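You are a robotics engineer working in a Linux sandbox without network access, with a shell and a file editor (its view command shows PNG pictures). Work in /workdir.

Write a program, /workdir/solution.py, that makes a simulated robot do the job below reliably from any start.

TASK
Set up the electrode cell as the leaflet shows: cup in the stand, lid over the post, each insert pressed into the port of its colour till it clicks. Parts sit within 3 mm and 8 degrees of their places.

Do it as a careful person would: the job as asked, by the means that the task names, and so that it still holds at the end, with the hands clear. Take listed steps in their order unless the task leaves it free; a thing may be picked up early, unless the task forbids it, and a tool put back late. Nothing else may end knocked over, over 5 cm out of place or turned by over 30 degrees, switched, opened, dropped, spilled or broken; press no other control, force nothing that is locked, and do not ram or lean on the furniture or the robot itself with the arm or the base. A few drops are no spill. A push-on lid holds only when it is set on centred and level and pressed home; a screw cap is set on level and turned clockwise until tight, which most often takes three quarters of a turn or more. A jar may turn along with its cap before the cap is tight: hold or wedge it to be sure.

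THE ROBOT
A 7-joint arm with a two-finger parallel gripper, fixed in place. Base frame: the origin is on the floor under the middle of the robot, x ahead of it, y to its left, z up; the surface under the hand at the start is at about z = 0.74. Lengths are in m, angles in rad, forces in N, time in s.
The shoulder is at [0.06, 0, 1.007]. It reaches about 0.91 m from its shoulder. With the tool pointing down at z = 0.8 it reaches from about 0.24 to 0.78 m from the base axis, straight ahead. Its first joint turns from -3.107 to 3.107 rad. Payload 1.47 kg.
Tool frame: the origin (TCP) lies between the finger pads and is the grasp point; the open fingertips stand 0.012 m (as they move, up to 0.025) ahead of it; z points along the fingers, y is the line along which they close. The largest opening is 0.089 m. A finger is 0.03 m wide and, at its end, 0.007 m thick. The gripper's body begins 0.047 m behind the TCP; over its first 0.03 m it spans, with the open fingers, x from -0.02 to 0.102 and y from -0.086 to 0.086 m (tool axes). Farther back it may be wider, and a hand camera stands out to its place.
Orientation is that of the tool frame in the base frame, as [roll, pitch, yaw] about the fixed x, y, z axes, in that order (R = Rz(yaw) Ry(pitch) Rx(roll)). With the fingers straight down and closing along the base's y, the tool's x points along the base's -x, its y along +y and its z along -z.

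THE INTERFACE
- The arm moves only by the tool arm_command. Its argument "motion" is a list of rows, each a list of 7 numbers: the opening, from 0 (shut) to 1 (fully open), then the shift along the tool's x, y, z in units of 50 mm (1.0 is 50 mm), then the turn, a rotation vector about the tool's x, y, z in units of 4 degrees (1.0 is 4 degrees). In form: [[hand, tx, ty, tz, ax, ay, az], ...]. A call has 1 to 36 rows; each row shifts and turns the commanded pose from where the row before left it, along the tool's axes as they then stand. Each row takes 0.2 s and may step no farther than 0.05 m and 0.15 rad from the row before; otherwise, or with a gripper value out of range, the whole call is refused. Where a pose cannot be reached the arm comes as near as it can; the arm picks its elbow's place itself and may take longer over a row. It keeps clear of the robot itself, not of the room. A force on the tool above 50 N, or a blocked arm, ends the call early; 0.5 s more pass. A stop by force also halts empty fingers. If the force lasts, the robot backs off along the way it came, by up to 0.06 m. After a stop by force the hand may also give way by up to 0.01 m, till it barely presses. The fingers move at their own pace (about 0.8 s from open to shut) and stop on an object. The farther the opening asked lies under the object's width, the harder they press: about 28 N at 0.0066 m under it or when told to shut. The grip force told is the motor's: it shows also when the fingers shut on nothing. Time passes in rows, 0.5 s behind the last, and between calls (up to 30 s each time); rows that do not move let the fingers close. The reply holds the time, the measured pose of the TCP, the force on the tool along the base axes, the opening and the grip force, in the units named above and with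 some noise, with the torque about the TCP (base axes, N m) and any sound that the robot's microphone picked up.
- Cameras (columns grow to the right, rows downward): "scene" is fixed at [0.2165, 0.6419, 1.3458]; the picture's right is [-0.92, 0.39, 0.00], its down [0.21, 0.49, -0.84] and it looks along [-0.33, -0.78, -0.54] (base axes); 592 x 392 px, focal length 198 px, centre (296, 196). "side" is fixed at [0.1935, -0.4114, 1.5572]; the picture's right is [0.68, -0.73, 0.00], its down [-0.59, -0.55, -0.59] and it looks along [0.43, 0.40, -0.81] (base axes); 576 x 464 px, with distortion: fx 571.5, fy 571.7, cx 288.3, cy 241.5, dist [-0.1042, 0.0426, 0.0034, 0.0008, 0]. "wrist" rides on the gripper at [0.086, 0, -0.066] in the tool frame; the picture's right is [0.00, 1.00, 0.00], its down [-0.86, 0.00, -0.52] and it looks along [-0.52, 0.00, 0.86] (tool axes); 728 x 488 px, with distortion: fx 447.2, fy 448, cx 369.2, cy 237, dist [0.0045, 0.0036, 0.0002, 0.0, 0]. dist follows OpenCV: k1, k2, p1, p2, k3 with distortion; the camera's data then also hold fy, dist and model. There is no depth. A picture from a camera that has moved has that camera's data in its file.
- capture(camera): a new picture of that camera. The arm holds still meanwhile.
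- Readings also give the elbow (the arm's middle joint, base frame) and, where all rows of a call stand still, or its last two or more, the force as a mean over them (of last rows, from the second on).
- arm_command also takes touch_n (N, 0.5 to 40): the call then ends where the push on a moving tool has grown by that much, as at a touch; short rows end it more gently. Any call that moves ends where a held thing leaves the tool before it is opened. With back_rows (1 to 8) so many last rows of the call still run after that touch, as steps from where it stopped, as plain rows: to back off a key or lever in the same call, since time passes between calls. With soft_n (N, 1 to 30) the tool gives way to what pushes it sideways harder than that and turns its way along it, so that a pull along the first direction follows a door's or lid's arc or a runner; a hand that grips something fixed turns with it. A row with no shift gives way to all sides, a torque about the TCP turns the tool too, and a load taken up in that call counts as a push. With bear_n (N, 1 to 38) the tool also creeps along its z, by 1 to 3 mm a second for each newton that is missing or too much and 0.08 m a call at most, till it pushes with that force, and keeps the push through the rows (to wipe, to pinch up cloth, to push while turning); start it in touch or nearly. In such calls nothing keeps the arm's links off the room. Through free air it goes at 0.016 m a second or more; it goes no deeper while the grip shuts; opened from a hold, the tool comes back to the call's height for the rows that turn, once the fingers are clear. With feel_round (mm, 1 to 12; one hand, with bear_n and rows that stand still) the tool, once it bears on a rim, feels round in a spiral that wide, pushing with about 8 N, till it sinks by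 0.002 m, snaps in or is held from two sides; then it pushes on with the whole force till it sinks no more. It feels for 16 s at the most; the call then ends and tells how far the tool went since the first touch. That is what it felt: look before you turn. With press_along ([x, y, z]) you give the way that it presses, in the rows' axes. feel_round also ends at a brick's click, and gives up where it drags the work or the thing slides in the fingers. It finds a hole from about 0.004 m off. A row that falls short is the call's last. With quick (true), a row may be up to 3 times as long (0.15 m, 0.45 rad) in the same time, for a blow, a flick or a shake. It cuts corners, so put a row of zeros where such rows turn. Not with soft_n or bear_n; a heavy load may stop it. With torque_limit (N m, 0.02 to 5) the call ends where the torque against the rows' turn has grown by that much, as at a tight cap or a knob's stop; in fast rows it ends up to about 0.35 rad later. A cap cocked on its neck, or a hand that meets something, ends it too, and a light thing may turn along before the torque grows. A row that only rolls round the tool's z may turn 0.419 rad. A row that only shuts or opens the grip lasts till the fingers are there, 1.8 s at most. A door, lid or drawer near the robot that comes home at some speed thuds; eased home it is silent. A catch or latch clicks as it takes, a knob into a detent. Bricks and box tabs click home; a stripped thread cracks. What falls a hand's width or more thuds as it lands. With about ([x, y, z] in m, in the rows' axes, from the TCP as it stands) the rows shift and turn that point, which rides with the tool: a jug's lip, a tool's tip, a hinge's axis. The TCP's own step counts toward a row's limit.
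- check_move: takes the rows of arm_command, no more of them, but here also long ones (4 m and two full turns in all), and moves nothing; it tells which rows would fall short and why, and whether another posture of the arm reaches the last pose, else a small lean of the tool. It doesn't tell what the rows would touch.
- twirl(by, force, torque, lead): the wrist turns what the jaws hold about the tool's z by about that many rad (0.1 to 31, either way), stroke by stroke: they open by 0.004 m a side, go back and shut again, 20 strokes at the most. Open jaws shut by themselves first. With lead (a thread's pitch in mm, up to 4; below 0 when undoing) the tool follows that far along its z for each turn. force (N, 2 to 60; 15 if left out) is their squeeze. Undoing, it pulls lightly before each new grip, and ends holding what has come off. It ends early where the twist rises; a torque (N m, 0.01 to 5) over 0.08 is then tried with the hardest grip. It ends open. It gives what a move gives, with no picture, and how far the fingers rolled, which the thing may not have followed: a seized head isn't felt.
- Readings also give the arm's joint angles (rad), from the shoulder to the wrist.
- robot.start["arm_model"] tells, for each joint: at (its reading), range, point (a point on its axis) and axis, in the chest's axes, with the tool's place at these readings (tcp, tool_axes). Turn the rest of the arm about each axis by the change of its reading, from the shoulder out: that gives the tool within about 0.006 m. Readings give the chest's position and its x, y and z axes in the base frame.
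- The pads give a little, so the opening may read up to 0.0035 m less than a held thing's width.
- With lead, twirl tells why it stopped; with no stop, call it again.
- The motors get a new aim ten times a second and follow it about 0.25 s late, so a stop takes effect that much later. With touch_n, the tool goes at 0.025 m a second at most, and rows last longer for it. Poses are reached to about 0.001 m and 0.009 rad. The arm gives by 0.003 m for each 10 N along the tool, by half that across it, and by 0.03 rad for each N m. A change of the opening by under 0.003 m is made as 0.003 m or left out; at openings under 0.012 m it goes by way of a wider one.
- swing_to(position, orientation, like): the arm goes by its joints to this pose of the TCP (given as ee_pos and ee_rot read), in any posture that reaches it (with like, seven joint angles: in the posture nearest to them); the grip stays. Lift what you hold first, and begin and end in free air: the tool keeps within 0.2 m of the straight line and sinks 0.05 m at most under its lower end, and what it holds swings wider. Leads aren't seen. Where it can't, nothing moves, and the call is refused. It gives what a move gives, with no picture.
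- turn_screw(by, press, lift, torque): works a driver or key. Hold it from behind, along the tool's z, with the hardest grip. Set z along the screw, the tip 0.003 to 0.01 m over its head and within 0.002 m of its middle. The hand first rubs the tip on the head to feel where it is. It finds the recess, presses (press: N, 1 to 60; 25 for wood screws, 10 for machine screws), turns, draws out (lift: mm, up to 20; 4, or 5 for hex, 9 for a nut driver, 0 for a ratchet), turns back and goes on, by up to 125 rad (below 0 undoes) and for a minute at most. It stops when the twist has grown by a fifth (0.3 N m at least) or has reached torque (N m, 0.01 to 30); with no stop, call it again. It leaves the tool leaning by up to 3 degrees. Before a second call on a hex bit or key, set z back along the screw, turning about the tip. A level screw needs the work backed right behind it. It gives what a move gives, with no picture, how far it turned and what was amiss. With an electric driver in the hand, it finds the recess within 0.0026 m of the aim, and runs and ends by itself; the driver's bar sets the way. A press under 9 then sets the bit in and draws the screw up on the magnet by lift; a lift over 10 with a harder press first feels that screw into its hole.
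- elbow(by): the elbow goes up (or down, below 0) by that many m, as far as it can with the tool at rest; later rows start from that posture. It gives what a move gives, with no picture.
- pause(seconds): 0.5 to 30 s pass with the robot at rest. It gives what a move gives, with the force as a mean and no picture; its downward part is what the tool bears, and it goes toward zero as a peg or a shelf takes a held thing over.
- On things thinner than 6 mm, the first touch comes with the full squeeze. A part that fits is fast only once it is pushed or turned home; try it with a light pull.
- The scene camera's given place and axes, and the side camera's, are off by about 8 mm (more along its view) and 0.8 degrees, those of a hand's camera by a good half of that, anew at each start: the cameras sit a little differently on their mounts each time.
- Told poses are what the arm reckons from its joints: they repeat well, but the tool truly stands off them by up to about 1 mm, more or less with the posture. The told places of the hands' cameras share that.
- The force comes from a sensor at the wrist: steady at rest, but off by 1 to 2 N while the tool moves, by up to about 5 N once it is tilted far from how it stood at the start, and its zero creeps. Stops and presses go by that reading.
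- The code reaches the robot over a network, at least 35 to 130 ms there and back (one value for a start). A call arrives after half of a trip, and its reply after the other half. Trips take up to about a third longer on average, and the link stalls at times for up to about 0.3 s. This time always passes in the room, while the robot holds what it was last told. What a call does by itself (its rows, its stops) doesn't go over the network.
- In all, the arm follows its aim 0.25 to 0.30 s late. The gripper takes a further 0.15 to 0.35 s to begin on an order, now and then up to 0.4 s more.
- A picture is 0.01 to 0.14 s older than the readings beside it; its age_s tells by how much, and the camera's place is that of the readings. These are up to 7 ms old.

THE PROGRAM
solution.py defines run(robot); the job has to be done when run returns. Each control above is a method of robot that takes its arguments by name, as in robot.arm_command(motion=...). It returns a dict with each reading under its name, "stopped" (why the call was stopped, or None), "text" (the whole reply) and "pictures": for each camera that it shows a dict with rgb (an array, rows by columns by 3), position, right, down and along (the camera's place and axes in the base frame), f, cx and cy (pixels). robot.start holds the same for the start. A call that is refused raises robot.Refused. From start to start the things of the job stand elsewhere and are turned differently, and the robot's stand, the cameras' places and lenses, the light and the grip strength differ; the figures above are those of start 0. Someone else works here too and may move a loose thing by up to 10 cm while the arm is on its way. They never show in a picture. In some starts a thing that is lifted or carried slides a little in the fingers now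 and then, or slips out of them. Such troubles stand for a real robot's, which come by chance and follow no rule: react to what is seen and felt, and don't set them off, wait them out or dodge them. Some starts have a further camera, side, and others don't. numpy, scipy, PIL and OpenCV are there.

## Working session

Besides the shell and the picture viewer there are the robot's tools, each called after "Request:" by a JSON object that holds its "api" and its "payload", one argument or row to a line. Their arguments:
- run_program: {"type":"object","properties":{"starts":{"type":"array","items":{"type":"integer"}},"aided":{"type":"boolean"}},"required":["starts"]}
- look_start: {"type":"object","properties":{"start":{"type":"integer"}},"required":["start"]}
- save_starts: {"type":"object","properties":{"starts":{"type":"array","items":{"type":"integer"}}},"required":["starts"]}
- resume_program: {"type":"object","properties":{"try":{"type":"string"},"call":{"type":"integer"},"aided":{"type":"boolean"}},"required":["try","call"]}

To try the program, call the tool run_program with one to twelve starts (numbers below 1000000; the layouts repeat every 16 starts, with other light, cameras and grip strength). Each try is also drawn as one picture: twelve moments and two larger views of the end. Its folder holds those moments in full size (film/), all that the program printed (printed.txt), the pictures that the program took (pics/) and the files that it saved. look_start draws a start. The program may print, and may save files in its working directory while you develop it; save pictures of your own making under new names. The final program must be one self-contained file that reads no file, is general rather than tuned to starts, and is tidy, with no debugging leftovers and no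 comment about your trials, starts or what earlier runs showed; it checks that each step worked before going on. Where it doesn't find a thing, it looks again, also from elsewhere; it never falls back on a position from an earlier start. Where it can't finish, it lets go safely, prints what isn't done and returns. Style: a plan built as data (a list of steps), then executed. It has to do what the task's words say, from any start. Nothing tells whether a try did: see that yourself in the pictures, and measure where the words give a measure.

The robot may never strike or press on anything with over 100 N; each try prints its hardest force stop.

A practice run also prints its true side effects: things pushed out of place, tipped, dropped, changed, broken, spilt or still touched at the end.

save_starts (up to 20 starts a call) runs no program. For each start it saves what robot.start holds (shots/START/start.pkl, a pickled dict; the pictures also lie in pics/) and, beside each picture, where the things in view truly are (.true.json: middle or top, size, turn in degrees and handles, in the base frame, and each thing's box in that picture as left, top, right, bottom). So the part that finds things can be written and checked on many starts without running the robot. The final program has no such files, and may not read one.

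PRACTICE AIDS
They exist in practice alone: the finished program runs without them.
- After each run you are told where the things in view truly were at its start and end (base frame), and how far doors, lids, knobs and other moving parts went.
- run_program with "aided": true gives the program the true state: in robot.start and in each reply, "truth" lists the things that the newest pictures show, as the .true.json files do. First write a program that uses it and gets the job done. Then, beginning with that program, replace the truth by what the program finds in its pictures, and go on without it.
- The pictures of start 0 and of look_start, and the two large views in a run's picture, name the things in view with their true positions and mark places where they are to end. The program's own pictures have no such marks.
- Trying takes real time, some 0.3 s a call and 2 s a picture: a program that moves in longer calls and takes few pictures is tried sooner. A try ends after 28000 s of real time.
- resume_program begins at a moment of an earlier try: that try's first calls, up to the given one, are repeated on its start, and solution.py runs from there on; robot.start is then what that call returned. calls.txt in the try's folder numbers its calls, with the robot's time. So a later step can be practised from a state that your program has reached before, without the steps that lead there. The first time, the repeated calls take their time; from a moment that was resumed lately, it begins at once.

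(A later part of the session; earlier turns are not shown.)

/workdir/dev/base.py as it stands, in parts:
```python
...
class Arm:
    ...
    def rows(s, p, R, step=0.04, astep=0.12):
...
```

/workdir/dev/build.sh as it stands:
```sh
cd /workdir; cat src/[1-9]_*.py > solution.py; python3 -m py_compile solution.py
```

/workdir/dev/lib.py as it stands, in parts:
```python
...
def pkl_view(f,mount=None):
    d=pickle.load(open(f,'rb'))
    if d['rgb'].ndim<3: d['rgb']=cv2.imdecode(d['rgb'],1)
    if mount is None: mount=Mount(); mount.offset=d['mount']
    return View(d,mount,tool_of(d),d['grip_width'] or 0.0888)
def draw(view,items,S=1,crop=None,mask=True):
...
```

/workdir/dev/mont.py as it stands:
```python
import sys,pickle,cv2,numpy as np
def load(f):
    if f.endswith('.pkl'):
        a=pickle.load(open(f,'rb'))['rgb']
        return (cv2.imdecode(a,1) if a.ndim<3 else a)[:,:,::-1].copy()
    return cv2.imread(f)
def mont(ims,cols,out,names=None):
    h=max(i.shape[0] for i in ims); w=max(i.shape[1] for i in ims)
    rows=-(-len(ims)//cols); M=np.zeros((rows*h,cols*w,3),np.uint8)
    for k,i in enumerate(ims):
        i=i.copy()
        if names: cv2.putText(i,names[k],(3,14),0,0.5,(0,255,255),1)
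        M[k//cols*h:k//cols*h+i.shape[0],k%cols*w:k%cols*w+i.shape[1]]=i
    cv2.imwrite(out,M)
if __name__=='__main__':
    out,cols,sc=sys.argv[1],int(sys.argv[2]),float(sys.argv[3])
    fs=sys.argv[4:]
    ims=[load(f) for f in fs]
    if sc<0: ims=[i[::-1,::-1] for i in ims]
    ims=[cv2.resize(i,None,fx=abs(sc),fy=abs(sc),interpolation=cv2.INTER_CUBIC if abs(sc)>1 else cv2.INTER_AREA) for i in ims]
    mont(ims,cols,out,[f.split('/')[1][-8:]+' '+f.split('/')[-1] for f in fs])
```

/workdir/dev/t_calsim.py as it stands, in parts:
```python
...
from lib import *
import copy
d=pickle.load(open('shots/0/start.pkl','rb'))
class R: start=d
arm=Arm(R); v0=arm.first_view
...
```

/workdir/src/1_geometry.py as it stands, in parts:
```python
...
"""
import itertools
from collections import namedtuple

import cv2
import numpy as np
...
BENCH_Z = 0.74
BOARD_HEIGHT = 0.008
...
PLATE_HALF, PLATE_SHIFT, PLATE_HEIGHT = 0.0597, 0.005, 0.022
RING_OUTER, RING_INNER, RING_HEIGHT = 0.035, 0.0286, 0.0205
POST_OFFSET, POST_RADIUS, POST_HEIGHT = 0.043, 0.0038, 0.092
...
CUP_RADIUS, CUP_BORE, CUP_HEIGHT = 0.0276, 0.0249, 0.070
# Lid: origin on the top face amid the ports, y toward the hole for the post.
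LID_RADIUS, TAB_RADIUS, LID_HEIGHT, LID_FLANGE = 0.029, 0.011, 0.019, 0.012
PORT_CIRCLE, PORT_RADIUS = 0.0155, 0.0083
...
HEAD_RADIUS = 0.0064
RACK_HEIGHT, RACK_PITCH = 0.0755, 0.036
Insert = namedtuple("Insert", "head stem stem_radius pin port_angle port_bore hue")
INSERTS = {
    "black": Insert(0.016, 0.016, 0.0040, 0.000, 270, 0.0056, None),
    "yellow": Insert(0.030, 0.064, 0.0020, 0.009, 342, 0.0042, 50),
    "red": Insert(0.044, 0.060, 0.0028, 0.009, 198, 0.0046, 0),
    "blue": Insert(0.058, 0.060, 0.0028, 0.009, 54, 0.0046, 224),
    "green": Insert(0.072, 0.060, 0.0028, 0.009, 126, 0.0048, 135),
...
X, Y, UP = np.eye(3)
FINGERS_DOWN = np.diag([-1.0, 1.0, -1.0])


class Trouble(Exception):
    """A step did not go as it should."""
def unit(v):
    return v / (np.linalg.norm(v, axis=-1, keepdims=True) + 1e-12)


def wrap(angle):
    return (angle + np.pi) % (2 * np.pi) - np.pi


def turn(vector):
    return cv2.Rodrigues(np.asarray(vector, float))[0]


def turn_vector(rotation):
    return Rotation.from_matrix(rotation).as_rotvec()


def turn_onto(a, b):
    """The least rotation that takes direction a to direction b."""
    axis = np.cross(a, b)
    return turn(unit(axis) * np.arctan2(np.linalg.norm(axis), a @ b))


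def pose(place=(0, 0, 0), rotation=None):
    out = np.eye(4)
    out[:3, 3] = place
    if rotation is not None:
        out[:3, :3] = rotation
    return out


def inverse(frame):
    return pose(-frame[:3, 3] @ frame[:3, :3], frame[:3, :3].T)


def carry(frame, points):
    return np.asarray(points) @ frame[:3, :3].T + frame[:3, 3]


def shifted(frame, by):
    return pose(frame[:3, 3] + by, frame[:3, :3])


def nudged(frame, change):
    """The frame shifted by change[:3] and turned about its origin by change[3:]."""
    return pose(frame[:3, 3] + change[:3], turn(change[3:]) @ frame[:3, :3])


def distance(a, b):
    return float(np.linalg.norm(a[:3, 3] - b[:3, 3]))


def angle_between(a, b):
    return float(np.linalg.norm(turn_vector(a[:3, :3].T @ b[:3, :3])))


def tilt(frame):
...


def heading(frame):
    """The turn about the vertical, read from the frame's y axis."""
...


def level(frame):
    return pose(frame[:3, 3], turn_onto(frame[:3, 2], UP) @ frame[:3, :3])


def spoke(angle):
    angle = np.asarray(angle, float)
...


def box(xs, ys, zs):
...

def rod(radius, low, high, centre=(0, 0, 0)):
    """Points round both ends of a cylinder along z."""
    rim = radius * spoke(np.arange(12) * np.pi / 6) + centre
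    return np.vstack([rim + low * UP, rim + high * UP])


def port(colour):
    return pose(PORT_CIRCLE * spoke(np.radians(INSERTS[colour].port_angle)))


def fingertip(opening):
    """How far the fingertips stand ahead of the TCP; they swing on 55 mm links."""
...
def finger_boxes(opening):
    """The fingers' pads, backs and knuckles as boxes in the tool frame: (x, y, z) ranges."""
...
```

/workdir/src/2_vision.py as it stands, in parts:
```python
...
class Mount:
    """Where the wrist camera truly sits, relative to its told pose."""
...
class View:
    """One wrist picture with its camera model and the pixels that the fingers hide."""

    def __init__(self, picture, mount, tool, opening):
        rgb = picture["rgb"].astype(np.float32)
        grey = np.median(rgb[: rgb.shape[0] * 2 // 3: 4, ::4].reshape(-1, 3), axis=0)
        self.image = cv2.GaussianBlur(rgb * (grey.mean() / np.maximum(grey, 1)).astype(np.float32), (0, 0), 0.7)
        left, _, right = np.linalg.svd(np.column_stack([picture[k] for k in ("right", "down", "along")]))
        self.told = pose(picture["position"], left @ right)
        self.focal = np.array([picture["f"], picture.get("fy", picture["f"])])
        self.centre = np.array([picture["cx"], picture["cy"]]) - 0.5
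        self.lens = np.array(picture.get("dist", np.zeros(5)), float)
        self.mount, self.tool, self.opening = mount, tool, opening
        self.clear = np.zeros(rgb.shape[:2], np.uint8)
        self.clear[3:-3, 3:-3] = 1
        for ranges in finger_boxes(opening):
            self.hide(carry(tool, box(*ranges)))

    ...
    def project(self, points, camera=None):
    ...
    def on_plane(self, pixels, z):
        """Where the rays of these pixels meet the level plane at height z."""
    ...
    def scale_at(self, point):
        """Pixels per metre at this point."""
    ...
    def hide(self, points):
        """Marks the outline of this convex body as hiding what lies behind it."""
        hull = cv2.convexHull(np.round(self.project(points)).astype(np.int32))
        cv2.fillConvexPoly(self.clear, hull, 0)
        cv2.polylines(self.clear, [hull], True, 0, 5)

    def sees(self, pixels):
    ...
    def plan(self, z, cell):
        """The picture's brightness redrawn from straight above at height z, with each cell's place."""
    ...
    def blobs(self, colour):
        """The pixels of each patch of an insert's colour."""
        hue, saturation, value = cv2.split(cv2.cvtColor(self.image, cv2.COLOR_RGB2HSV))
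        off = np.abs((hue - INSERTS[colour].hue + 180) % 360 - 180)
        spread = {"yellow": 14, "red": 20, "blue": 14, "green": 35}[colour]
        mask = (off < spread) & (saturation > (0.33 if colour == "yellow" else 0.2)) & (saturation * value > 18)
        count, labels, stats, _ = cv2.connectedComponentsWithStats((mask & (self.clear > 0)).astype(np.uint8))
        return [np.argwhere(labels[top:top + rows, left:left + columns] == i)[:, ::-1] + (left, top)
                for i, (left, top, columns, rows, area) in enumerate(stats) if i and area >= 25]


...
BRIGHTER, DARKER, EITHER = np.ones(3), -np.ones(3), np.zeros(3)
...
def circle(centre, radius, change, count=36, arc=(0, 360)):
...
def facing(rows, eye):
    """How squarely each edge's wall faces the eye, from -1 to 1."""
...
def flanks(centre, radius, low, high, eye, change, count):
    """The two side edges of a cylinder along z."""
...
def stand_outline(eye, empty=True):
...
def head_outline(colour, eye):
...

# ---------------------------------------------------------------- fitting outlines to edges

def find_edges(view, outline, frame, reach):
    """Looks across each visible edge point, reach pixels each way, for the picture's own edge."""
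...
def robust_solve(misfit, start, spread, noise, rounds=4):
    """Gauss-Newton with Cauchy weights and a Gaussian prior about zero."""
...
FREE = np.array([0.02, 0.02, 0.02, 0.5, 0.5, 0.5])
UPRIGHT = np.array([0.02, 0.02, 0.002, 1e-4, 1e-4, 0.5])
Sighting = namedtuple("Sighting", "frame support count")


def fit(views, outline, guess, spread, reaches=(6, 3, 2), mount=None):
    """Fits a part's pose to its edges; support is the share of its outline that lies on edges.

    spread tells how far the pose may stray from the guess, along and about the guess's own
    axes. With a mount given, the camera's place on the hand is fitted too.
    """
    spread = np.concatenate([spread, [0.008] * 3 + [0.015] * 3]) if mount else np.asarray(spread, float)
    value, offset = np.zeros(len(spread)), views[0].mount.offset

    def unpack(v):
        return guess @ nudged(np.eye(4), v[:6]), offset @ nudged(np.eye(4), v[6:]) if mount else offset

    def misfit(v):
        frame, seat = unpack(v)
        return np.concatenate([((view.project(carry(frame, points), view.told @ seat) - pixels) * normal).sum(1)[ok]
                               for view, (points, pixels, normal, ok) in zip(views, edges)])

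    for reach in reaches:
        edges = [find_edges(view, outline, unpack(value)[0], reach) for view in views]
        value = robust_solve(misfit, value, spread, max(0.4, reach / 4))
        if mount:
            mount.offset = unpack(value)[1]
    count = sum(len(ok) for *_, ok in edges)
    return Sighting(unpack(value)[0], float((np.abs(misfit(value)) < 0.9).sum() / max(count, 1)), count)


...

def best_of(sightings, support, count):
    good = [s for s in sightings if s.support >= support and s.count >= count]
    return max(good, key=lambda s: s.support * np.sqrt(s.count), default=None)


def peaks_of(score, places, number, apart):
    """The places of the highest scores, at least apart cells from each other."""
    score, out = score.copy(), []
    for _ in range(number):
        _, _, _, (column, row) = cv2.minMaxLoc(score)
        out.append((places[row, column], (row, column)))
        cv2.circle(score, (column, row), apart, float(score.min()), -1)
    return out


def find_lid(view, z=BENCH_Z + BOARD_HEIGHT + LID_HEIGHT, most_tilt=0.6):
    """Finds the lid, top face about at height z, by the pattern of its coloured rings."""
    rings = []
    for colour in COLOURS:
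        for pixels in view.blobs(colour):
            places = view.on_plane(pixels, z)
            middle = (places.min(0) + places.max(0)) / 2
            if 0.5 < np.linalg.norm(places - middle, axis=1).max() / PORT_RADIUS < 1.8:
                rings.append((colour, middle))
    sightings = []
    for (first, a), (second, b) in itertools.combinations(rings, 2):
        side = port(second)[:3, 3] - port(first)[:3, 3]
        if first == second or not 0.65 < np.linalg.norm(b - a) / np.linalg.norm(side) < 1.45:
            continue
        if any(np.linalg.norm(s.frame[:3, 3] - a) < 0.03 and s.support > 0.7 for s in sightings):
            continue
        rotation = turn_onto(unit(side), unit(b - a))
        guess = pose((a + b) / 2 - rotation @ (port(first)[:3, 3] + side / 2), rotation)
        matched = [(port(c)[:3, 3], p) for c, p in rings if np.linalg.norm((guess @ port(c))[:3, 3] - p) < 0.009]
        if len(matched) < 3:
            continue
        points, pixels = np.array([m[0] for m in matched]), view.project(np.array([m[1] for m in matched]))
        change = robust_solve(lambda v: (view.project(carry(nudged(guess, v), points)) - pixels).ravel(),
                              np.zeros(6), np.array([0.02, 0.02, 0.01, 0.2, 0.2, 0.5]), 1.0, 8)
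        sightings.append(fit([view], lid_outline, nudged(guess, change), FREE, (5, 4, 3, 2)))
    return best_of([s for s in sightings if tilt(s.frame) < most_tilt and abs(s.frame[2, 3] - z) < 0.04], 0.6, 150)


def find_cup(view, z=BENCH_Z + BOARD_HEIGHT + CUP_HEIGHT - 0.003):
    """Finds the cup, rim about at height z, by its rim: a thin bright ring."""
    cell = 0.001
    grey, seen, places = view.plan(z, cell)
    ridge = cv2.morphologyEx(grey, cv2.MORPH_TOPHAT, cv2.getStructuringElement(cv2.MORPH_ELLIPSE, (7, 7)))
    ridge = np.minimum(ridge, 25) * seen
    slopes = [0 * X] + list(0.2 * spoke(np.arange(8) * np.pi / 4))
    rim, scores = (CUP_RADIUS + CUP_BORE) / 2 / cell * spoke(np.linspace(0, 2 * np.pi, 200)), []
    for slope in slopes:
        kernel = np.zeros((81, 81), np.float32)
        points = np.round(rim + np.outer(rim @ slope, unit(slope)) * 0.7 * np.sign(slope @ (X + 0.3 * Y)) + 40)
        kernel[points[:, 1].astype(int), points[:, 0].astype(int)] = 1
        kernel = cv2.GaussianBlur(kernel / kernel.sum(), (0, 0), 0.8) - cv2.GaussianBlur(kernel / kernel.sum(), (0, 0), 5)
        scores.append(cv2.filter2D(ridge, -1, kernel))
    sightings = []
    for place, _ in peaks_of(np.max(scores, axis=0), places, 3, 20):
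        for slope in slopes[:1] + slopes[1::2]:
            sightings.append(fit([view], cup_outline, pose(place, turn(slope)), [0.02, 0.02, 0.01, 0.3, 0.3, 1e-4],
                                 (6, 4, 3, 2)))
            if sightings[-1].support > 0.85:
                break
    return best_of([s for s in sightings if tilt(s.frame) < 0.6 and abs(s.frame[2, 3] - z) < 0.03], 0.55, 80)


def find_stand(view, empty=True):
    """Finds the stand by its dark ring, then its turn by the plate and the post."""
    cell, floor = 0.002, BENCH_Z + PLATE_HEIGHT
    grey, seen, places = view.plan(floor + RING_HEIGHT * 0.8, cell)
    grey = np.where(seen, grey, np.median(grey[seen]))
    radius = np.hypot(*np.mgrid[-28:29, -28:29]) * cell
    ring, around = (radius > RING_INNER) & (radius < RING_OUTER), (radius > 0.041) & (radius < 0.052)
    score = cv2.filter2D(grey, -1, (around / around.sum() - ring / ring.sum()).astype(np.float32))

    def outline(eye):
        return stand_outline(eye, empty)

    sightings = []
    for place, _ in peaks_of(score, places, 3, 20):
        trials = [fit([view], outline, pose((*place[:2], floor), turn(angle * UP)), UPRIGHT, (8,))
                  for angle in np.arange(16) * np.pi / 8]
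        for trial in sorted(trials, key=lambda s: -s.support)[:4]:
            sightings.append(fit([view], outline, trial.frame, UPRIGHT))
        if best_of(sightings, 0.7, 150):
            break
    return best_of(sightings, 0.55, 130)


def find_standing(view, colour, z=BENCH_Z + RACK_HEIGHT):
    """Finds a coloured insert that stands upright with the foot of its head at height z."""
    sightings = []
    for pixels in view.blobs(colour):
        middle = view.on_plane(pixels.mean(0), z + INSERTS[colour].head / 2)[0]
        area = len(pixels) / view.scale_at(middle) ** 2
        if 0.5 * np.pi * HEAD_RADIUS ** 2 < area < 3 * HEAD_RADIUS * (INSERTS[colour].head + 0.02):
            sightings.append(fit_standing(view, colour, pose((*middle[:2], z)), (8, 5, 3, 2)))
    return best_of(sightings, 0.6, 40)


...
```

View /tmp/a.png

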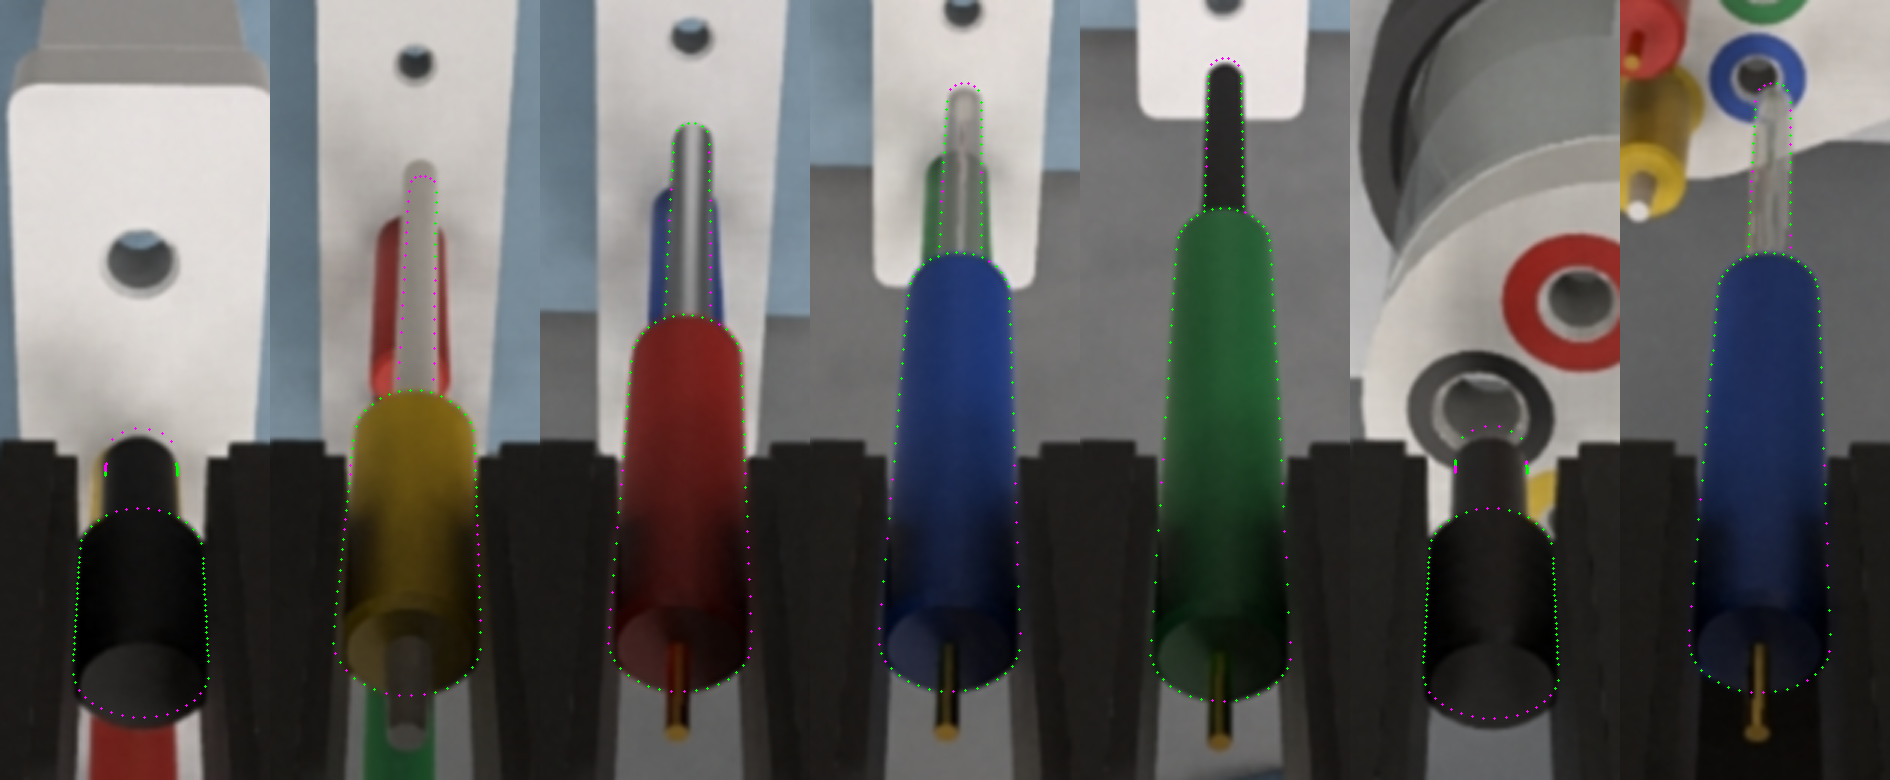

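```bash
cd /workdir; mkdir -p old; cp -r src old/src_a; python3 - <<'E'
import re
g=open('src/1_geometry.py').read()
g=g.replace('FINGERS_DOWN = np.diag([-1.0, 1.0, -1.0])\n','')
g=g.replace("LID_RADIUS, TAB_RADIUS, LID_HEIGHT, LID_FLANGE = 0.029, 0.011, 0.019, 0.012","LID_RADIUS, TAB_RADIUS, LID_HEIGHT, LID_FLANGE = 0.029, 0.011, 0.019, 0.0118")
g=g.replace("RACK_HEIGHT, RACK_PITCH = 0.0755, 0.036","RACK_HEIGHT = 0.0755")
g=g.replace('''    "black": Insert(0.016, 0.016, 0.0040, 0.000, 270, 0.0056, None),
    "yellow": Insert(0.030, 0.064, 0.0020, 0.009, 342, 0.0042, 50),''','''    "black": Insert(0.016, 0.016, 0.0042, 0.000, 270, 0.0056, None),
    "yellow": Insert(0.030, 0.064, 0.0025, 0.009, 342, 0.0042, 50),''')
i=g.index("def rod("); j=g.index("def port(")
g=g[:i]+'''def rod(radius, low, high, centre=(0, 0, 0)):
    """Points on a cylinder along z."""
    rim = radius * spoke(np.linspace(0, 2 * np.pi, 8 + int(600 * radius), endpoint=False)) + centre
    return np.vstack([rim + z * UP for z in np.linspace(low, high, 2 + int((high - low) / 0.012))])


'''+g[j:]
g=g.replace('''def level(frame):
    return pose(frame[:3, 3], turn_onto(frame[:3, 2], UP) @ frame[:3, :3])


''','''def spun(angle):
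    return pose(rotation=turn(angle * UP))


def turned_about(frame, point, vector):
    """The frame turned about a point, by a rotation vector."""
    return pose(point, turn(vector)) @ shifted(frame, -np.asarray(point))


''')
g=g.replace("import itertools\n","import copy\nimport itertools\n")
open('src/1_geometry.py','w').write(g)

v=open('src/2_vision.py').read()
v=v.replace('''    """One wrist picture with its camera model and the pixels that the fingers hide."""

    def __init__(self, picture, mount, tool, opening):''','''    """One wrist picture with its camera model and a mask of the pixels that nothing hides."""

    def __init__(self, picture, mount, tool, opening):''')
v=v.replace('''        self.mount, self.tool, self.opening = mount, tool, opening
''','''        self.mount, self.tool, self.brightness = mount, tool, grey.mean()
''')
v=v.replace('''        cv2.polylines(self.clear, [hull], True, 0, 5)
''','''        cv2.polylines(self.clear, [hull], True, 0, 3)

    def behind(self, bodies):
        """The same picture without what these convex bodies hide."""
        view = copy.copy(self)
        view.clear = self.clear.copy()
        for points in bodies:
            view.hide(points)
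        return view
''')
v=v.replace('''        off = np.abs((hue - INSERTS[colour].hue + 180) % 360 - 180)
        spread = {"yellow": 14, "red": 20, "blue": 14, "green": 35}[colour]
        mask = (off < spread) & (saturation > (0.33 if colour == "yellow" else 0.2)) & (saturation * value > 18)
''','''        if colour == "black":
            mask = value < 0.55 * self.brightness
        else:
            off = np.abs((hue - INSERTS[colour].hue + 180) % 360 - 180)
            spread = {"yellow": 14, "red": 20, "blue": 14, "green": 35}[colour]
            mask = (off < spread) & (saturation > (0.33 if colour == "yellow" else 0.2)) & (saturation * value > 18)
''')
v=v.replace('''

# ---------------------------------------------------------------- fitting outlines to edges''','''

def insert_outline(colour, eye):
    part = INSERTS[colour]
    tip = circle((0.001 - part.stem) * UP, part.stem_radius, EITHER, 24)
    stem = flanks(0 * UP, part.stem_radius, 0.002 - part.stem, -0.008, eye, EITHER, 14)
    return np.vstack([head_outline(colour, eye), stem, tip[facing(tip, eye) > 0.1]])


# ---------------------------------------------------------------- fitting outlines to edges''')
i=v.index("    slopes = [0 * X]"); j=v.index("def find_stand(")
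v=v[:i]+'''    rim, scores = (CUP_RADIUS + CUP_BORE) / 2 / cell * spoke(np.linspace(0, 2 * np.pi, 200)), []
    for stretch, way in [(0, X), *itertools.product((-0.14, 0.14), spoke(np.arange(4) * np.pi / 4))]:
        points = np.round(rim + stretch * np.outer(rim @ way, way) + 40).astype(int)
        ring = np.zeros((81, 81), np.float32)
        ring[points[:, 1], points[:, 0]] = 1
        kernel = (cv2.GaussianBlur(ring, (0, 0), 0.8) - cv2.GaussianBlur(ring, (0, 0), 5)) / ring.sum()
        scores.append(cv2.filter2D(ridge, -1, kernel))
    sightings = []
    for place in peaks_of(np.max(scores, axis=0), places, 3, 20):
        for slope in [0 * X, *(0.2 * spoke(np.arange(4) * np.pi / 2))]:
            sightings.append(fit([view], cup_outline, pose(place, turn(slope)), ROUND, (6, 4, 3, 2)))
            if sightings[-1].support > 0.85:
                break
    return best_of([s for s in sightings if tilt(s.frame) < 0.6 and abs(s.frame[2, 3] - z) < 0.03], 0.7, 90)


'''+v[j:]
v=v.replace("out.append((places[row, column], (row, column)))","out.append(places[row, column])")
v=v.replace("for place, _ in peaks_of(score","for place in peaks_of(score")
v=v.replace('''UPRIGHT = np.array([0.02, 0.02, 0.002, 1e-4, 1e-4, 0.5])
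''','''UPRIGHT = np.array([0.02, 0.02, 0.002, 1e-4, 1e-4, 0.5])
ROUND = np.array([0.02, 0.02, 0.01, 0.3, 0.3, 1e-4])
STANDING = np.array([0.01, 0.01, 0.0005, 0.003, 0.003, 1e-4])
''')
v=v.replace('''def find_lid(view, z=BENCH_Z + BOARD_HEIGHT + LID_HEIGHT, most_tilt=0.6):''','''def find_lid(view, z):''').replace("tilt(s.frame) < most_tilt","tilt(s.frame) < 0.6")
v=v.replace('''def find_cup(view, z=BENCH_Z + BOARD_HEIGHT + CUP_HEIGHT - 0.003):''','''def find_cup(view, z):''')
v=v.replace('''def find_stand(view, empty=True):
    """Finds the stand by its dark ring, then its turn by the plate and the post."""
    cell, floor = 0.002, BENCH_Z + PLATE_HEIGHT
''','''def find_stand(view, floor, outline):
    """Finds the stand by its dark ring, then its turn by the plate and the post."""
    cell = 0.002
''')
v=v.replace('''
    def outline(eye):
        return stand_outline(eye, empty)

    sightings''','''    sightings''')
i=v.index("def find_standing(")
v=v[:i]+'''def find_standing(view, z, colour):
    """Finds an insert that stands upright with the foot of its head at height z."""
    sightings = []
    for pixels in view.blobs(colour):
        middle = view.on_plane(pixels.mean(0), z + INSERTS[colour].head / 2)[0]
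        area = len(pixels) / view.scale_at(middle) ** 2
        if 0.5 * np.pi * HEAD_RADIUS ** 2 < area < 3 * HEAD_RADIUS * (INSERTS[colour].head + 0.02):
            sightings.append(fit([view], partial(head_outline, colour), pose((*middle[:2], z)), STANDING, (8, 5, 3, 2)))
    return best_of(sightings, 0.65, 50)


def calibrate(views, lids):
    """Fits the camera's place on the hand so that all these views show one and the same lid."""
    mount, marks = views[0].mount, np.array([port(colour)[:3, 3] for colour in INSERTS] + [POST_OFFSET * Y])
    pixels = [view.project(carry(lid, marks)) for view, lid in zip(views, lids)]

    def misfit(v):
        points, seat = carry(nudged(lids[-1], v[:6]), marks), mount.offset @ nudged(np.eye(4), v[6:])
        return np.concatenate([(view.project(points, view.told @ seat) - seen).ravel()
                               for view, seen in zip(views, pixels)])

    value = np.zeros(12)
    for noise in (20, 5, 1):
        value = robust_solve(misfit, value, np.concatenate([FREE, MOUNT_SPREAD]), noise)
    mount.offset = mount.offset @ nudged(np.eye(4), value[6:])
    return fit(views, lid_outline, nudged(lids[-1], value[:6]), FREE, (3, 2), mount)
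'''
v=v.replace("np.concatenate([spread, [0.008] * 3 + [0.015] * 3])","np.concatenate([spread, MOUNT_SPREAD])")
v=v.replace('Sighting = namedtuple(','MOUNT_SPREAD = np.array([0.008, 0.008, 0.008, 0.015, 0.015, 0.015])\nSighting = namedtuple(')
open('src/2_vision.py','w').write(v)
g=open('src/1_geometry.py').read()
g=g.replace("from collections import namedtuple\n","from collections import namedtuple\nfrom functools import partial\n")
open('src/1_geometry.py','w').write(g)
E
cat > src/3_arm.py <<'E'


# ---------------------------------------------------------------- the arm

FULL_OPENING = 0.0888
UPPER_ARM, FOREARM, FOREARM_SKEW = 0.2977, 0.3512, 0.2225
WRIST_BACK, WRIST_ASIDE = 0.247, 0.076


def hand_axes(yaw, lean=0.0):
    """Fingers down, the camera's side toward yaw, the fingertips leaning that way by lean."""
    return turn(yaw * UP) @ turn(-lean * Y) @ np.diag([1.0, -1.0, -1.0])


def hand_boxes(opening):
    """The whole hand as boxes in the tool frame: fingers, their links, the body and the camera."""
    inner, back = opening / 2, fingertip(opening) - 0.05
    links = [((-0.02, 0.02), span, (-0.05, back)) for span in ((-inner - 0.042, -inner), (inner, inner + 0.042))]
    body, camera = ((-0.04, 0.04), (-0.086, 0.086), (-0.2, -0.047)), ((0, 0.104), (-0.045, 0.045), (-0.2, -0.047))
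    return np.array(finger_boxes(opening) + links + [body, camera])


def clearance(tool, boxes, points):
    """The least distance from the hand to any of these points."""
    if not len(points):
        return 1.0
    local = carry(inverse(tool), points)[:, None]
    outside = np.maximum(boxes[:, :, 0] - local, local - boxes[:, :, 1])
    return float((np.linalg.norm(np.maximum(outside, 0), axis=2) + np.minimum(outside.max(2), 0)).min())


def lowest(tool, boxes):
    """The height of the hand's lowest corner."""
    return float(tool[2, 3] + (boxes * tool[2, :3, None]).min(2).sum(1).min())


class Arm:
    """Moves the tool to poses in the base frame and keeps the latest readings."""

    def __init__(self, robot):
        self.robot, self.reading, self.mount = robot, robot.start, Mount()
        self.shoulder = np.add(robot.start["chest position"], robot.start["arm_model"]["point"][0])
        self.aim, self.hand, self.clicks = self.tool, self.opening / FULL_OPENING, 0
        self.camera_seat = inverse(self.tool) @ self.view_in(robot.start).told

    @property
    def tool(self):
        return pose(self.reading["ee_pos"], Rotation.from_euler("xyz", self.reading["ee_rot"]).as_matrix())

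    @property
    def opening(self):
        return self.reading["grip_width"]

    @property
    def force(self):
        return np.array(self.reading.get("mean force", self.reading["force"]), float)

    def view_in(self, reply):
        return View(reply["pictures"]["wrist"], self.mount, self.tool, self.opening)

    def look(self):
        return self.view_in(self.robot.capture(camera="wrist"))

    def bearing(self, point):
        return float(np.arctan2(*(point - self.shoulder)[1::-1]))

    def posture(self, tool):
        """With the elbow up: how much farther the arm could stretch, and the last joint's angle."""
        along = tool[:3, 2]
        flange = tool[:3, 3] - WRIST_BACK * along - self.shoulder
        forearm = flange
        for _ in range(2):
            aside = unit(forearm - (forearm @ along) * along)
            wrist = flange - WRIST_ASIDE * aside
            span = np.linalg.norm(wrist)
            cosine = (span ** 2 + FOREARM ** 2 - UPPER_ARM ** 2) / (2 * span * FOREARM)
            dip = np.arccos(np.clip(cosine, -1, 1)) - FOREARM_SKEW
            forearm = turn(dip * unit(np.cross(UP, wrist))) @ wrist
        return UPPER_ARM + FOREARM - span, np.arctan2(np.cross(aside, tool[:3, 0]) @ along, aside @ tool[:3, 0])

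    def strain(self, tool):
        """0 for an easy pose, rising toward the limits of stretch and roll, 1 or more beyond them."""
        spare, roll = self.posture(tool)
        return max((0.03 - spare) / 0.024, (abs(roll) - 2.3) / 0.5, 0.0)

    def within_reach(self, tool, pivot):
        """The pose, tipped toward the robot about the pivot as far as the arm's reach asks."""
        axis = spoke(self.bearing(pivot) - np.pi / 2)
        options = [turned_about(tool, pivot, tip * axis) for tip in np.arange(0, 0.7, 0.04)]
        return next((option for option in options if self.posture(option)[0] > 0.015), options[-1])

    def viewpoint(self, point, yaw, lean, range_):
        """The tool pose that shows the point in mid-picture; yaw is counted from straight outward."""
        axes = hand_axes(self.bearing(point) + yaw, lean)
        focus = carry(self.camera_seat, np.array([0, -0.08, 1]) * range_)
        return self.within_reach(pose(point - axes @ focus, axes), point)

    def rows_to(self, target, step):
        """Rows along the straight line, turning the way round that the last joint allows."""
        start = self.aim
        roll_now = self.reading["joint angles"][6]
        roll_then = np.clip(self.posture(target)[1] + wrap(roll_now - self.posture(start)[1]) / 2, -np.pi, np.pi)
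        wanted = roll_now - roll_then + self.bearing(target[:3, 3]) - self.bearing(start[:3, 3])
        yaw = wanted + wrap(heading(target) - heading(start) - wanted)
        rest = turn_vector(start[:3, :3].T @ turn(-yaw * UP) @ target[:3, :3])
        shift = target[:3, 3] - start[:3, 3]
        count = max(1, int(np.ceil(max(np.linalg.norm(shift) / step, (abs(yaw) + np.linalg.norm(rest)) / 0.13))))
        axes = [turn(yaw * UP * i / count) @ start[:3, :3] @ turn(rest * i / count) for i in range(count + 1)]
        return [[self.hand, *(shift @ a / count / 0.05), *(turn_vector(a.T @ b) / np.radians(4))]
                for a, b in zip(axes, axes[1:])]

    def still(self, count):
        return [[self.hand, 0, 0, 0, 0, 0, 0]] * count

    def send(self, rows, **options):
        """Runs the rows; tells why they were stopped, if they were."""
        for first in range(0, len(rows), 36):
            motion = [[float(v) for v in row] for row in rows[first:first + 36]]
            self.reading = self.robot.arm_command(motion=motion, **options)
            self.clicks += any(sound in str(self.reading.get("heard")) for sound in ("snap", "click"))
            if self.reading["stopped"] or "out of reach" in self.reading["text"]:
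                self.aim = self.tool
                return self.reading["stopped"] or "out of reach"
        return None

    def move(self, target, step=0.04, **options):
        """Moves in a straight line; tells why it did not arrive, if it did not."""
        stop = self.send(self.rows_to(target, step) + self.still(2), **options)
        if stop is None:
            self.aim = target
        return stop

    def go(self, target, step=0.04):
        """Moves through free air and corrects what is left; it is trouble not to arrive."""
        for _ in range(3):
            stop = self.move(target, step)
            if stop and "reach" not in stop:
                raise Trouble(f"the hand was stopped on its way: {stop}")
            if distance(self.tool, target) < 0.0015 and angle_between(self.tool, target) < 0.012:
                return
            self.aim = self.tool
        if distance(self.tool, target) > 0.004 or angle_between(self.tool, target) > 0.03:
            raise Trouble("the hand did not get to its place")

    def feel_to(self, target, force, step=0.004):
        """Moves slowly; tells whether it met something on the way."""
        start = self.aim
        stop = self.move(target, step, touch_n=force)
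        if stop and "as was asked" not in stop:
            raise Trouble(f"the hand was stopped on its way: {stop}")
        if stop and angle_between(start, target) < 0.002:
            way = unit(target[:3, 3] - start[:3, 3])
            self.aim = shifted(start, way * ((self.tool[:3, 3] - start[:3, 3]) @ way))
        return stop is not None

    def press(self, rest, force, depth):
        """Pushes straight down in small steps, without side load, till a click, that force or that depth."""
        start, clicks = self.tool, self.clicks
        for _ in range(40):
            load, drift = self.force - rest, self.tool[:3, 3] - start[:3, 3]
            if self.clicks > clicks or load[2] > force or -drift[2] > depth:
                return
            aside = (0.0002 * load - 0.4 * drift) * (1, 1, 0)
            if self.move(shifted(self.aim, aside - 0.001 * UP)):
                return

    def grip(self, opening):
        self.hand = float(np.clip(opening / FULL_OPENING, 0, 1))
        self.send(self.still(3))
E
cat > src/4_job.py <<'E'


# ---------------------------------------------------------------- how each part is handled
# body: convex sets of points; rest_z: the height of its origin where it is kept; width: as
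# the jaws read it; opening: the jaws round it; top, floor: the fingers take it between these
# heights, as deep as one of depths; twists: the ways the jaws may face, None for any; lift:
# what draws it clear; hovers: the heights over its seat from which the aim is checked.

Part = namedtuple("Part", "body rest_z width opening top floor depths twists lift hovers",
                  defaults=[None] * 8)
ALL_ROUND = np.arange(24) * np.pi / 12
LEANS = (0, 0.15, 0.3, 0.45, 0.6, -0.15, -0.3)


def plate_points():
    side = np.linspace(-PLATE_HALF, PLATE_HALF, 12)
    return box(side, side + PLATE_SHIFT, (0,))


def insert_part(insert):
    body = [rod(HEAD_RADIUS, 0, insert.head), rod(0.002, insert.head, insert.head + insert.pin),
            rod(insert.stem_radius, -insert.stem, 0)]
    return Part(body, BENCH_Z + RACK_HEIGHT, 0.013, 0.021, insert.head, 0.002, (0.020, 0.016, 0.012, 0.009),
                None, insert.stem + 0.015, (insert.stem + 0.008,))


PARTS = {
    "stand": Part([plate_points(), rod(RING_OUTER, 0, RING_HEIGHT), rod(POST_RADIUS, 0, POST_HEIGHT, POST_OFFSET * Y)],
                  BENCH_Z + PLATE_HEIGHT),
    "cup": Part([rod(CUP_RADIUS, -CUP_HEIGHT, 0)], BENCH_Z + BOARD_HEIGHT + CUP_HEIGHT,
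                0.055, 0.072, 0, -0.045, (0.024,), None, 0.04, (0.11, 0.033)),
    "lid": Part([np.vstack([rod(LID_RADIUS, -LID_HEIGHT, 0), rod(TAB_RADIUS, -LID_FLANGE, 0, POST_OFFSET * Y)])],
                BENCH_Z + BOARD_HEIGHT + LID_HEIGHT, 0.058, 0.072, 0, -0.016, (0.012, 0.010, 0.008),
                [side + off for side in (np.pi / 2, -np.pi / 2) for off in (0, 0.2, -0.2, 0.38, -0.38)], 0.04, (0.035,)),
    **{colour: insert_part(insert) for colour, insert in INSERTS.items()},
}


def grips_of(part):
    """Each way to hold a part, as the tool's pose in the part's frame, with a cost."""
    fingers, grips = np.array(finger_boxes(part.width)), []
    for twist, lean, depth in itertools.product(part.twists or (0,), LEANS, part.depths):
        axes = hand_axes(twist, lean)
        behind = fingertip(part.width) - depth / 2 * np.cos(lean)
        grip = pose((part.top - depth / 2) * UP - behind * axes[:, 2], axes)
        if lowest(grip, fingers) >= part.floor:
            grips.append((grip, abs(lean) + abs(np.cos(twist)) * bool(part.twists) + 0.2 * (part.depths[0] / depth - 1) ** 1.5))
    return grips


PRESS_OPENING, PRESS_FORCE = 0.006, 44


def presses_of(insert):
    """Each way to set the fingertips on an insert's head, astride its pin; leaning, they use a corner."""
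    presses = []
    for lean in (0, 0.15, 0.3, 0.45):
        axes = hand_axes(0, lean)
        touch = np.array([-0.013 * (lean > 0), 0, fingertip(PRESS_OPENING)])
        presses.append((pose(insert.head * UP - axes @ touch, axes), 3 * lean))
    return presses


def penalty(share):
    """The cost of using up this share of a margin."""
    return max(share, 0) ** 2 + 20 * max(share - 1, 0)


# ---------------------------------------------------------------- the job

# Places on the bench to look at when a part is missing: x, y and the camera's yaw.
LOOKOUTS = [(0.62, 0.33, 0), (0.62, 0.07, 0), (0.62, -0.2, 0), (0.70, -0.32, 0.9), (0.72, 0.0, 1.2), (0.68, 0.3, -1.2),
            (0.52, 0.48, -0.9), (0.45, 0.2, 0.5), (0.45, -0.12, -0.5), (0.48, -0.42, 0)]
# Views of the lid for calibration: yaw, lean, range and how far beside the lid the camera aims.
CALIBRATION_VIEWS = [(0, 0.3, 0.3, 0.13), (1.2, 0.5, 0.23, 0), (2.2, -0.2, 0.24, 0), (0, 0.7, 0.23, 0),
                     (0, 0.05, 0.22, 0), (-2.2, -0.2, 0.24, 0), (-1.2, 0.5, 0.23, 0), (0, 0.3, 0.3, -0.13)]
ABOVE_ALL = BENCH_Z + 0.2


class Job:
    """What is known of the parts, and the actions on them."""

    def __init__(self, robot):
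        self.arm = Arm(robot)
        self.where, self.seated, self.blocked = {}, [], []
        self.held = self.hold = self.source = None

    # ---- seeing

    def body(self, name):
        frame = self.arm.tool @ self.hold if name == self.held else self.where[name]
        return [carry(frame, points) for points in PARTS[name].body]

    def outline(self, name):
        if name == "stand":
            return partial(stand_outline, empty="cup" not in self.seated)
        if name == "lid":
            return partial(lid_outline, filled=self.seated)
        return cup_outline if name == "cup" else partial(head_outline, name)

    def unhidden(self, name, view):
        """The view without the pixels in which a held or seated part stands before this one."""
        covers = self.seated[self.seated.index(name) + 1:] if name in self.seated else self.seated * (name == "stand")
        bodies = [points for cover in covers if cover != "cup" for points in self.body(cover)[:2]]
        return view.behind(bodies + (self.body(self.held) if self.held not in (None, "cup") else []))

    def track(self, name, view):
        """Fits a part near where it was last seen."""
        if name not in self.where:
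            return None
        spread = {"stand": UPRIGHT, "cup": ROUND, "lid": FREE}.get(name, STANDING)
        if name in INSERTS and name in self.seated:
            spread = [0.0007, 0.0007, 0.001, 0.02, 0.02, 1e-4]
        sightings = [fit([view], self.outline(name), self.where[name], spread, reaches)
                     for reaches in ((3, 2, 2), (9, 5, 3, 2))]
        note("track", name, *sightings)
        return best_of(sightings, 0.55, 100 if name in ("stand", "lid") else 35)

    def search(self, name, view):
        """Looks for a part anywhere in the picture."""
        finder = {"stand": partial(find_stand, outline=self.outline("stand")), "cup": find_cup,
                  "lid": find_lid}.get(name) or partial(find_standing, colour=name)
        heights = [PARTS[name].rest_z]
        if name in self.where and abs(self.where[name][2, 3] - heights[0]) > 0.02:
            heights.append(self.where[name][2, 3])
        return best_of(filter(None, [finder(view, z) for z in heights]), 0, 0)

    def sight(self, name, view):
        """Looks for a part in one picture and notes where it is; tells whether it was there."""
        seen = self.track(name, self.unhidden(name, view))
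        if name in self.seated:
            if not seen and self.sight("stand", view):
                seen = self.track(name, self.unhidden(name, view))
        elif not seen or seen.support < 0.8:
            seen = best_of(filter(None, [seen, self.search(name, self.unhidden(name, view))]), 0.65, 0)
            note("search", name, seen)
        if not seen:
            return False
        for rider in self.seated[self.seated.index(name) + 1:] if name in self.seated else self.seated * (name == "stand"):
            if name != "cup" and (name not in INSERTS):
                self.where[rider] = seen.frame @ inverse(self.where[name]) @ self.where[rider]
        self.where[name] = seen.frame
        return True

    def look_at(self, point, yaw):
        tool = self.arm.viewpoint(point, yaw, 0.35, 0.38)
        self.travel(self.raised(tool, ABOVE_ALL))
        return self.arm.look()

    def locate(self, name, view=None):
        """Finds a part: from here, else round its last place, else over the whole bench. Gives the view."""
        last = [(*self.where[name][:2, 3], yaw) for yaw in (0, 1.4, -1.4)] if name in self.where else []
        if view and self.sight(name, view):
            return view
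        for x, y, yaw in last + LOOKOUTS:
            view = self.look_at(np.array([x, y, BENCH_Z]), yaw)
            if self.sight(name, view):
                return view
        raise Trouble(f"the {name} was not found")

    def measure_hold(self, view):
        """Sees how the held part sits in the fingers now."""
        name, tool = self.held, self.arm.tool
        outline = partial(insert_outline, name) if name in INSERTS else self.outline(name)
        spread = {"cup": ROUND, "lid": FREE}.get(name, [0.003, 0.003, 0.003, 0.04, 0.04, 1e-4])
        seen = best_of([fit([view], outline, tool @ self.hold, spread, reaches) for reaches in ((3, 2, 2), (8, 5, 3, 2))], 0, 0)
        if seen.support < 0.7:
            slides = itertools.product((0, -0.1, 0.1, -0.2, 0.2, -0.35, 0.35, -0.5, 0.5), (0, -0.004, 0.004), (0, 0.005))
            guesses = [tool @ turned_about(shifted(self.hold, (x, 0, z)), 0.015 * UP, pitch * Y) for pitch, x, z in slides]
            seen = best_of([seen] + [fit([view], outline, guess, spread, (8, 5, 3, 2)) for guess in guesses], 0, 0)
        change = inverse(tool @ self.hold) @ seen.frame
        note("hold", name, "moved", 1000 * change[:3, 3], np.degrees(turn_vector(change[:3, :3])), seen._replace(frame=inverse(tool) @ seen.frame))
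        if seen.support > 0.5:
            self.hold = inverse(tool) @ seen.frame

    def still_holding(self):
        if self.held and self.arm.opening < PARTS[self.held].width - 0.005:
            self.where[self.held] = pose((*self.arm.tool[:2, 3], PARTS[self.held].rest_z))
            self.held = None
        return self.held is not None

    # ---- moving

    def obstacles(self, without=None):
        points = [points for name in self.where if name not in (without, self.held) for points in self.body(name)]
        return np.vstack(points + [np.zeros((0, 3))])

    def bottom(self, tool):
        """The lowest point of the hand and what it holds, at this pose."""
        points = [box(*ranges) for ranges in hand_boxes(self.arm.opening)]
        if self.held:
            points += [carry(self.hold, part) for part in PARTS[self.held].body]
        points = carry(tool, np.vstack(points))
        return points[np.argmin(points[:, 2])]

    def raised(self, tool, z):
        """The pose lifted till nothing hangs below z, and tipped if the reach asks it."""
        for _ in range(2):
            rise = z - self.bottom(tool)[2]
            if rise < 0.001:
                break
            tool = shifted(tool, rise * UP)
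            tool = self.arm.within_reach(tool, self.bottom(tool))
        return tool

    def travel(self, target):
        """Goes up, over whatever is near the way, and feels its way down to the target."""
        arm, start = self.arm, self.arm.aim
        way, points = (target - start)[:2, 3], self.obstacles()
        if np.linalg.norm(way) > 0.01 or angle_between(start, target) > 0.1:
            offsets = points[:, :2] - start[:2, 3]
            apart = np.linalg.norm(offsets - np.outer(np.clip(offsets @ way / (way @ way + 1e-9), 0, 1), way), axis=1)
            tops = points[:, 2] + np.where(apart < 0.09, 0.018, np.where(apart < 0.14, -0.02, -1))
            height = max(tops.max(initial=0), BENCH_Z + 0.06)
            over = self.raised(start, height)
            if over is not start:
                arm.go(over)
            arm.go(self.raised(target, height))
        above = arm.aim
        if above[2, 3] - target[2, 3] > 0.004 and arm.feel_to(target, 8, 0.005):
            arm.go(above)
            raise Trouble("something is in the hand's way")
        if distance(arm.tool, target) > 0.0015 or arm.aim is not target:
            arm.go(target)

    def easiest(self, tools, opening, lift, without):
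        """Of these tool poses the one that is best in reach and clear of everything, and its cost."""
        boxes, points = hand_boxes(opening), self.obstacles(without)
        points = points[np.linalg.norm(points[:, :2] - tools[0][:2, 3], axis=1) < 0.16]

        def cost(tool):
            strain = max(self.arm.strain(tool), self.arm.strain(shifted(tool, lift * UP)))
            gap = min(clearance(tool, boxes, points), lowest(tool, boxes) - BENCH_Z)
            tried = sum(distance(tool, other) < 0.04 and angle_between(tool, other) < 0.7 for other in self.blocked)
            return penalty(strain) + penalty((0.008 - gap) / 0.006) + 3 * tried + 0.05 * angle_between(tool, self.arm.aim)

        return min(((tool, cost(tool)) for tool in tools), key=lambda option: option[1])

    def seat(self, name):
        """The pose in which a part belongs."""
        if name in INSERTS:
            return self.where["lid"] @ port(name)
        stand = self.where["stand"]
        if name == "cup":
            return pose(carry(stand, CUP_HEIGHT * UP))
        place = np.array([*self.where["cup"][:2, 3], stand[2, 3] + CUP_HEIGHT + LID_FLANGE])
        post = carry(stand, POST_OFFSET * Y) - place
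        return shifted(spun(np.arctan2(-post[0], post[1])), place)

    def facings(self, name, frame, grip):
        return [frame @ spun(spin) @ grip for spin in ((0,) if PARTS[name].twists else ALL_ROUND)]

    def plan_pick(self, name):
        """The grip that suits both where the part is and where it has to go."""
        part, options = PARTS[name], []
        for grip, cost in sorted(grips_of(part), key=lambda option: option[1]):
            if options and cost > min(total for _, total in options):
                break
            tool, here = self.easiest(self.facings(name, self.where[name], grip), part.opening, max(part.lift, 0.05), name)
            _, there = self.easiest(self.facings(name, self.seat(name), grip), part.opening, part.hovers[-1], name)
            options.append((tool, cost + here + there))
        tool, total = min(options, key=lambda option: option[1])
        note("plan pick", name, inverse(self.where[name]) @ tool, total, self.arm.posture(tool))
        return tool

    def plan_place(self, name):
        part = PARTS[name]
        return self.easiest(self.facings(name, self.seat(name), inverse(self.hold)), part.opening, part.hovers[-1], name)[0]

    def plan_press(self, colour):
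        options = [(*self.easiest(self.facings(colour, self.where[colour], press), PRESS_OPENING, 0.035, colour), cost)
                   for press, cost in presses_of(INSERTS[colour])]
        return min(options, key=lambda option: option[1] + option[2])[0]

    def approach(self, names, plan, back):
        """Brings the hand to back() short of the pose that plan() gives, till a last look confirms that pose."""
        goal = plan()
        for _ in range(6):
            self.travel(shifted(goal, back()))
            view = self.arm.look()
            if self.held:
                self.measure_hold(view)
            view = self.locate(names[0], view)
            for name in names[1:]:
                self.sight(name, view)
            goal = plan()
            hover = shifted(goal, back())
            note("approach", names, 1000 * (hover - self.arm.tool)[:3, 3], np.degrees(angle_between(hover, self.arm.tool)))
            if distance(hover, self.arm.tool) < 0.003 and angle_between(hover, self.arm.tool) < 0.03:
                self.arm.go(hover)
                return goal
        raise Trouble(f"the {names[0]} is seen in ever other places")

    # ---- handling

    def pick(self, name):
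        arm, part = self.arm, PARTS[name]
        if name not in self.where:
            self.locate(name)
        arm.grip(part.opening)
        goal = self.approach([name], partial(self.plan_pick, name), lambda: 0.05 * self.where[name][:3, 2])
        hover = arm.aim
        if arm.feel_to(goal, 4):
            self.blocked.append(goal)
            arm.go(hover)
            raise Trouble(f"the hand met something on its way to the {name}")
        arm.grip(0)
        if abs(arm.opening - part.width) > 0.004:
            arm.grip(part.opening)
            arm.go(hover)
            raise Trouble(f"the fingers did not close on the {name}")
        self.held, self.hold, self.source = name, inverse(arm.tool) @ self.where[name], arm.aim
        self.hold[1, 3] = 0
        arm.go(shifted(arm.aim, part.lift * UP), 0.01)
        self.measure_hold(arm.look())

    def lower(self, goal):
        """Lowers the held part toward its seat; tells whether it came to rest there."""
        arm, rest = self.arm, self.arm.force
        for _ in range(3):
            met = arm.feel_to(shifted(goal, -0.005 * UP), 3.5, 0.003)
            before = arm.tool
            note("lower", 1000 * (arm.tool - goal)[:3, 3], met)
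            if met:
                arm.press(rest, 6, 0.003)
            note("lower", 1000 * (arm.tool - goal)[:3, 3], arm.force - rest)
            if not met or before[2, 3] - arm.tool[2, 3] < 0.002:
                break
        return met and arm.tool[2, 3] - goal[2, 3] < 0.004

    def let_go(self):
        """Takes the load off the held part, opens and rises clear of it."""
        arm, name = self.arm, self.held
        arm.move(shifted(arm.aim, (arm.tool[2, 3] - arm.aim[2, 3]) * UP))
        self.where[name], self.held = arm.tool @ self.hold, None
        arm.grip(PARTS[name].opening)
        arm.go(shifted(arm.aim, 0.05 * UP), 0.01)

    def place(self, name):
        arm, bases = self.arm, {"cup": ["stand"], "lid": ["stand", "cup"]}.get(name, ["lid"])
        for miss in (0 * X, 0 * X, 0.0015 * X, -0.0015 * X, 0.0015 * Y, -0.0015 * Y):
            for height in PARTS[name].hovers[-1 if miss.any() else 0:]:
                goal = self.approach(bases, partial(self.plan_place, name), lambda: height * UP)
            if miss.any():
                arm.go(shifted(arm.aim, goal[:3, :3] @ miss * (1, 1, 0)))
            hover = arm.aim
            if self.lower(shifted(hover, -height * UP)):
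                return self.let_go()
            arm.go(hover, 0.01)
        raise Trouble(f"the {name} does not go into its place")

    def in_place(self, name):
        """Looks whether a part that was set down sits as it should."""
        if name not in self.seated:
            self.seated.append(name)
        view = self.locate("lid" if name in INSERTS else "stand", self.arm.look())
        if name in INSERTS:
            self.where[name] = self.seat(name)
        seen = self.sight(name, view)
        off = inverse(self.seat(name)) @ self.where[name]
        note("in place", name, seen, 1000 * off[:3, 3], np.degrees(turn_vector(off[:3, :3])))
        if seen and np.linalg.norm(off[:3, 3]) < 0.003 and tilt(off) < 0.06 and (name != "lid" or abs(heading(off)) < 0.08):
            return True
        self.seated.remove(name)
        return False

    # ---- the steps

    def get_bearings(self):
        """Finds all parts and, on the lid, how the camera sits on the hand."""
        arm = self.arm
        arm.reading = arm.robot.elbow(by=0.2)
        arm.aim = arm.tool
        views = [self.look_at(np.array([x, y, BENCH_Z]), yaw) for x, y, yaw in LOOKOUTS[:3]]
        self.take_stock(views)
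        if "lid" not in self.where:
            self.locate("lid")
        shots, lids = [], []
        for yaw, lean, range_, beside in CALIBRATION_VIEWS:
            point = self.where["lid"][:3, 3]
            self.travel(arm.viewpoint(point + beside * spoke(arm.bearing(point) + np.pi / 2), yaw, lean, range_))
            view = arm.look()
            if self.sight("lid", view):
                shots.append(view)
                lids.append(self.where["lid"])
        seen = calibrate(shots, lids) if len(shots) >= 6 else None
        note("mount", arm.mount.offset, seen)
        if not seen or seen.support < 0.85:
            arm.mount.offset = np.eye(4)
            raise Trouble("the views of the lid do not agree")
        self.take_stock(views)
        self.where["lid"] = seen.frame
        for name in PARTS:
            if name not in self.where:
                self.locate(name)

    def take_stock(self, views):
        for name in PARTS:
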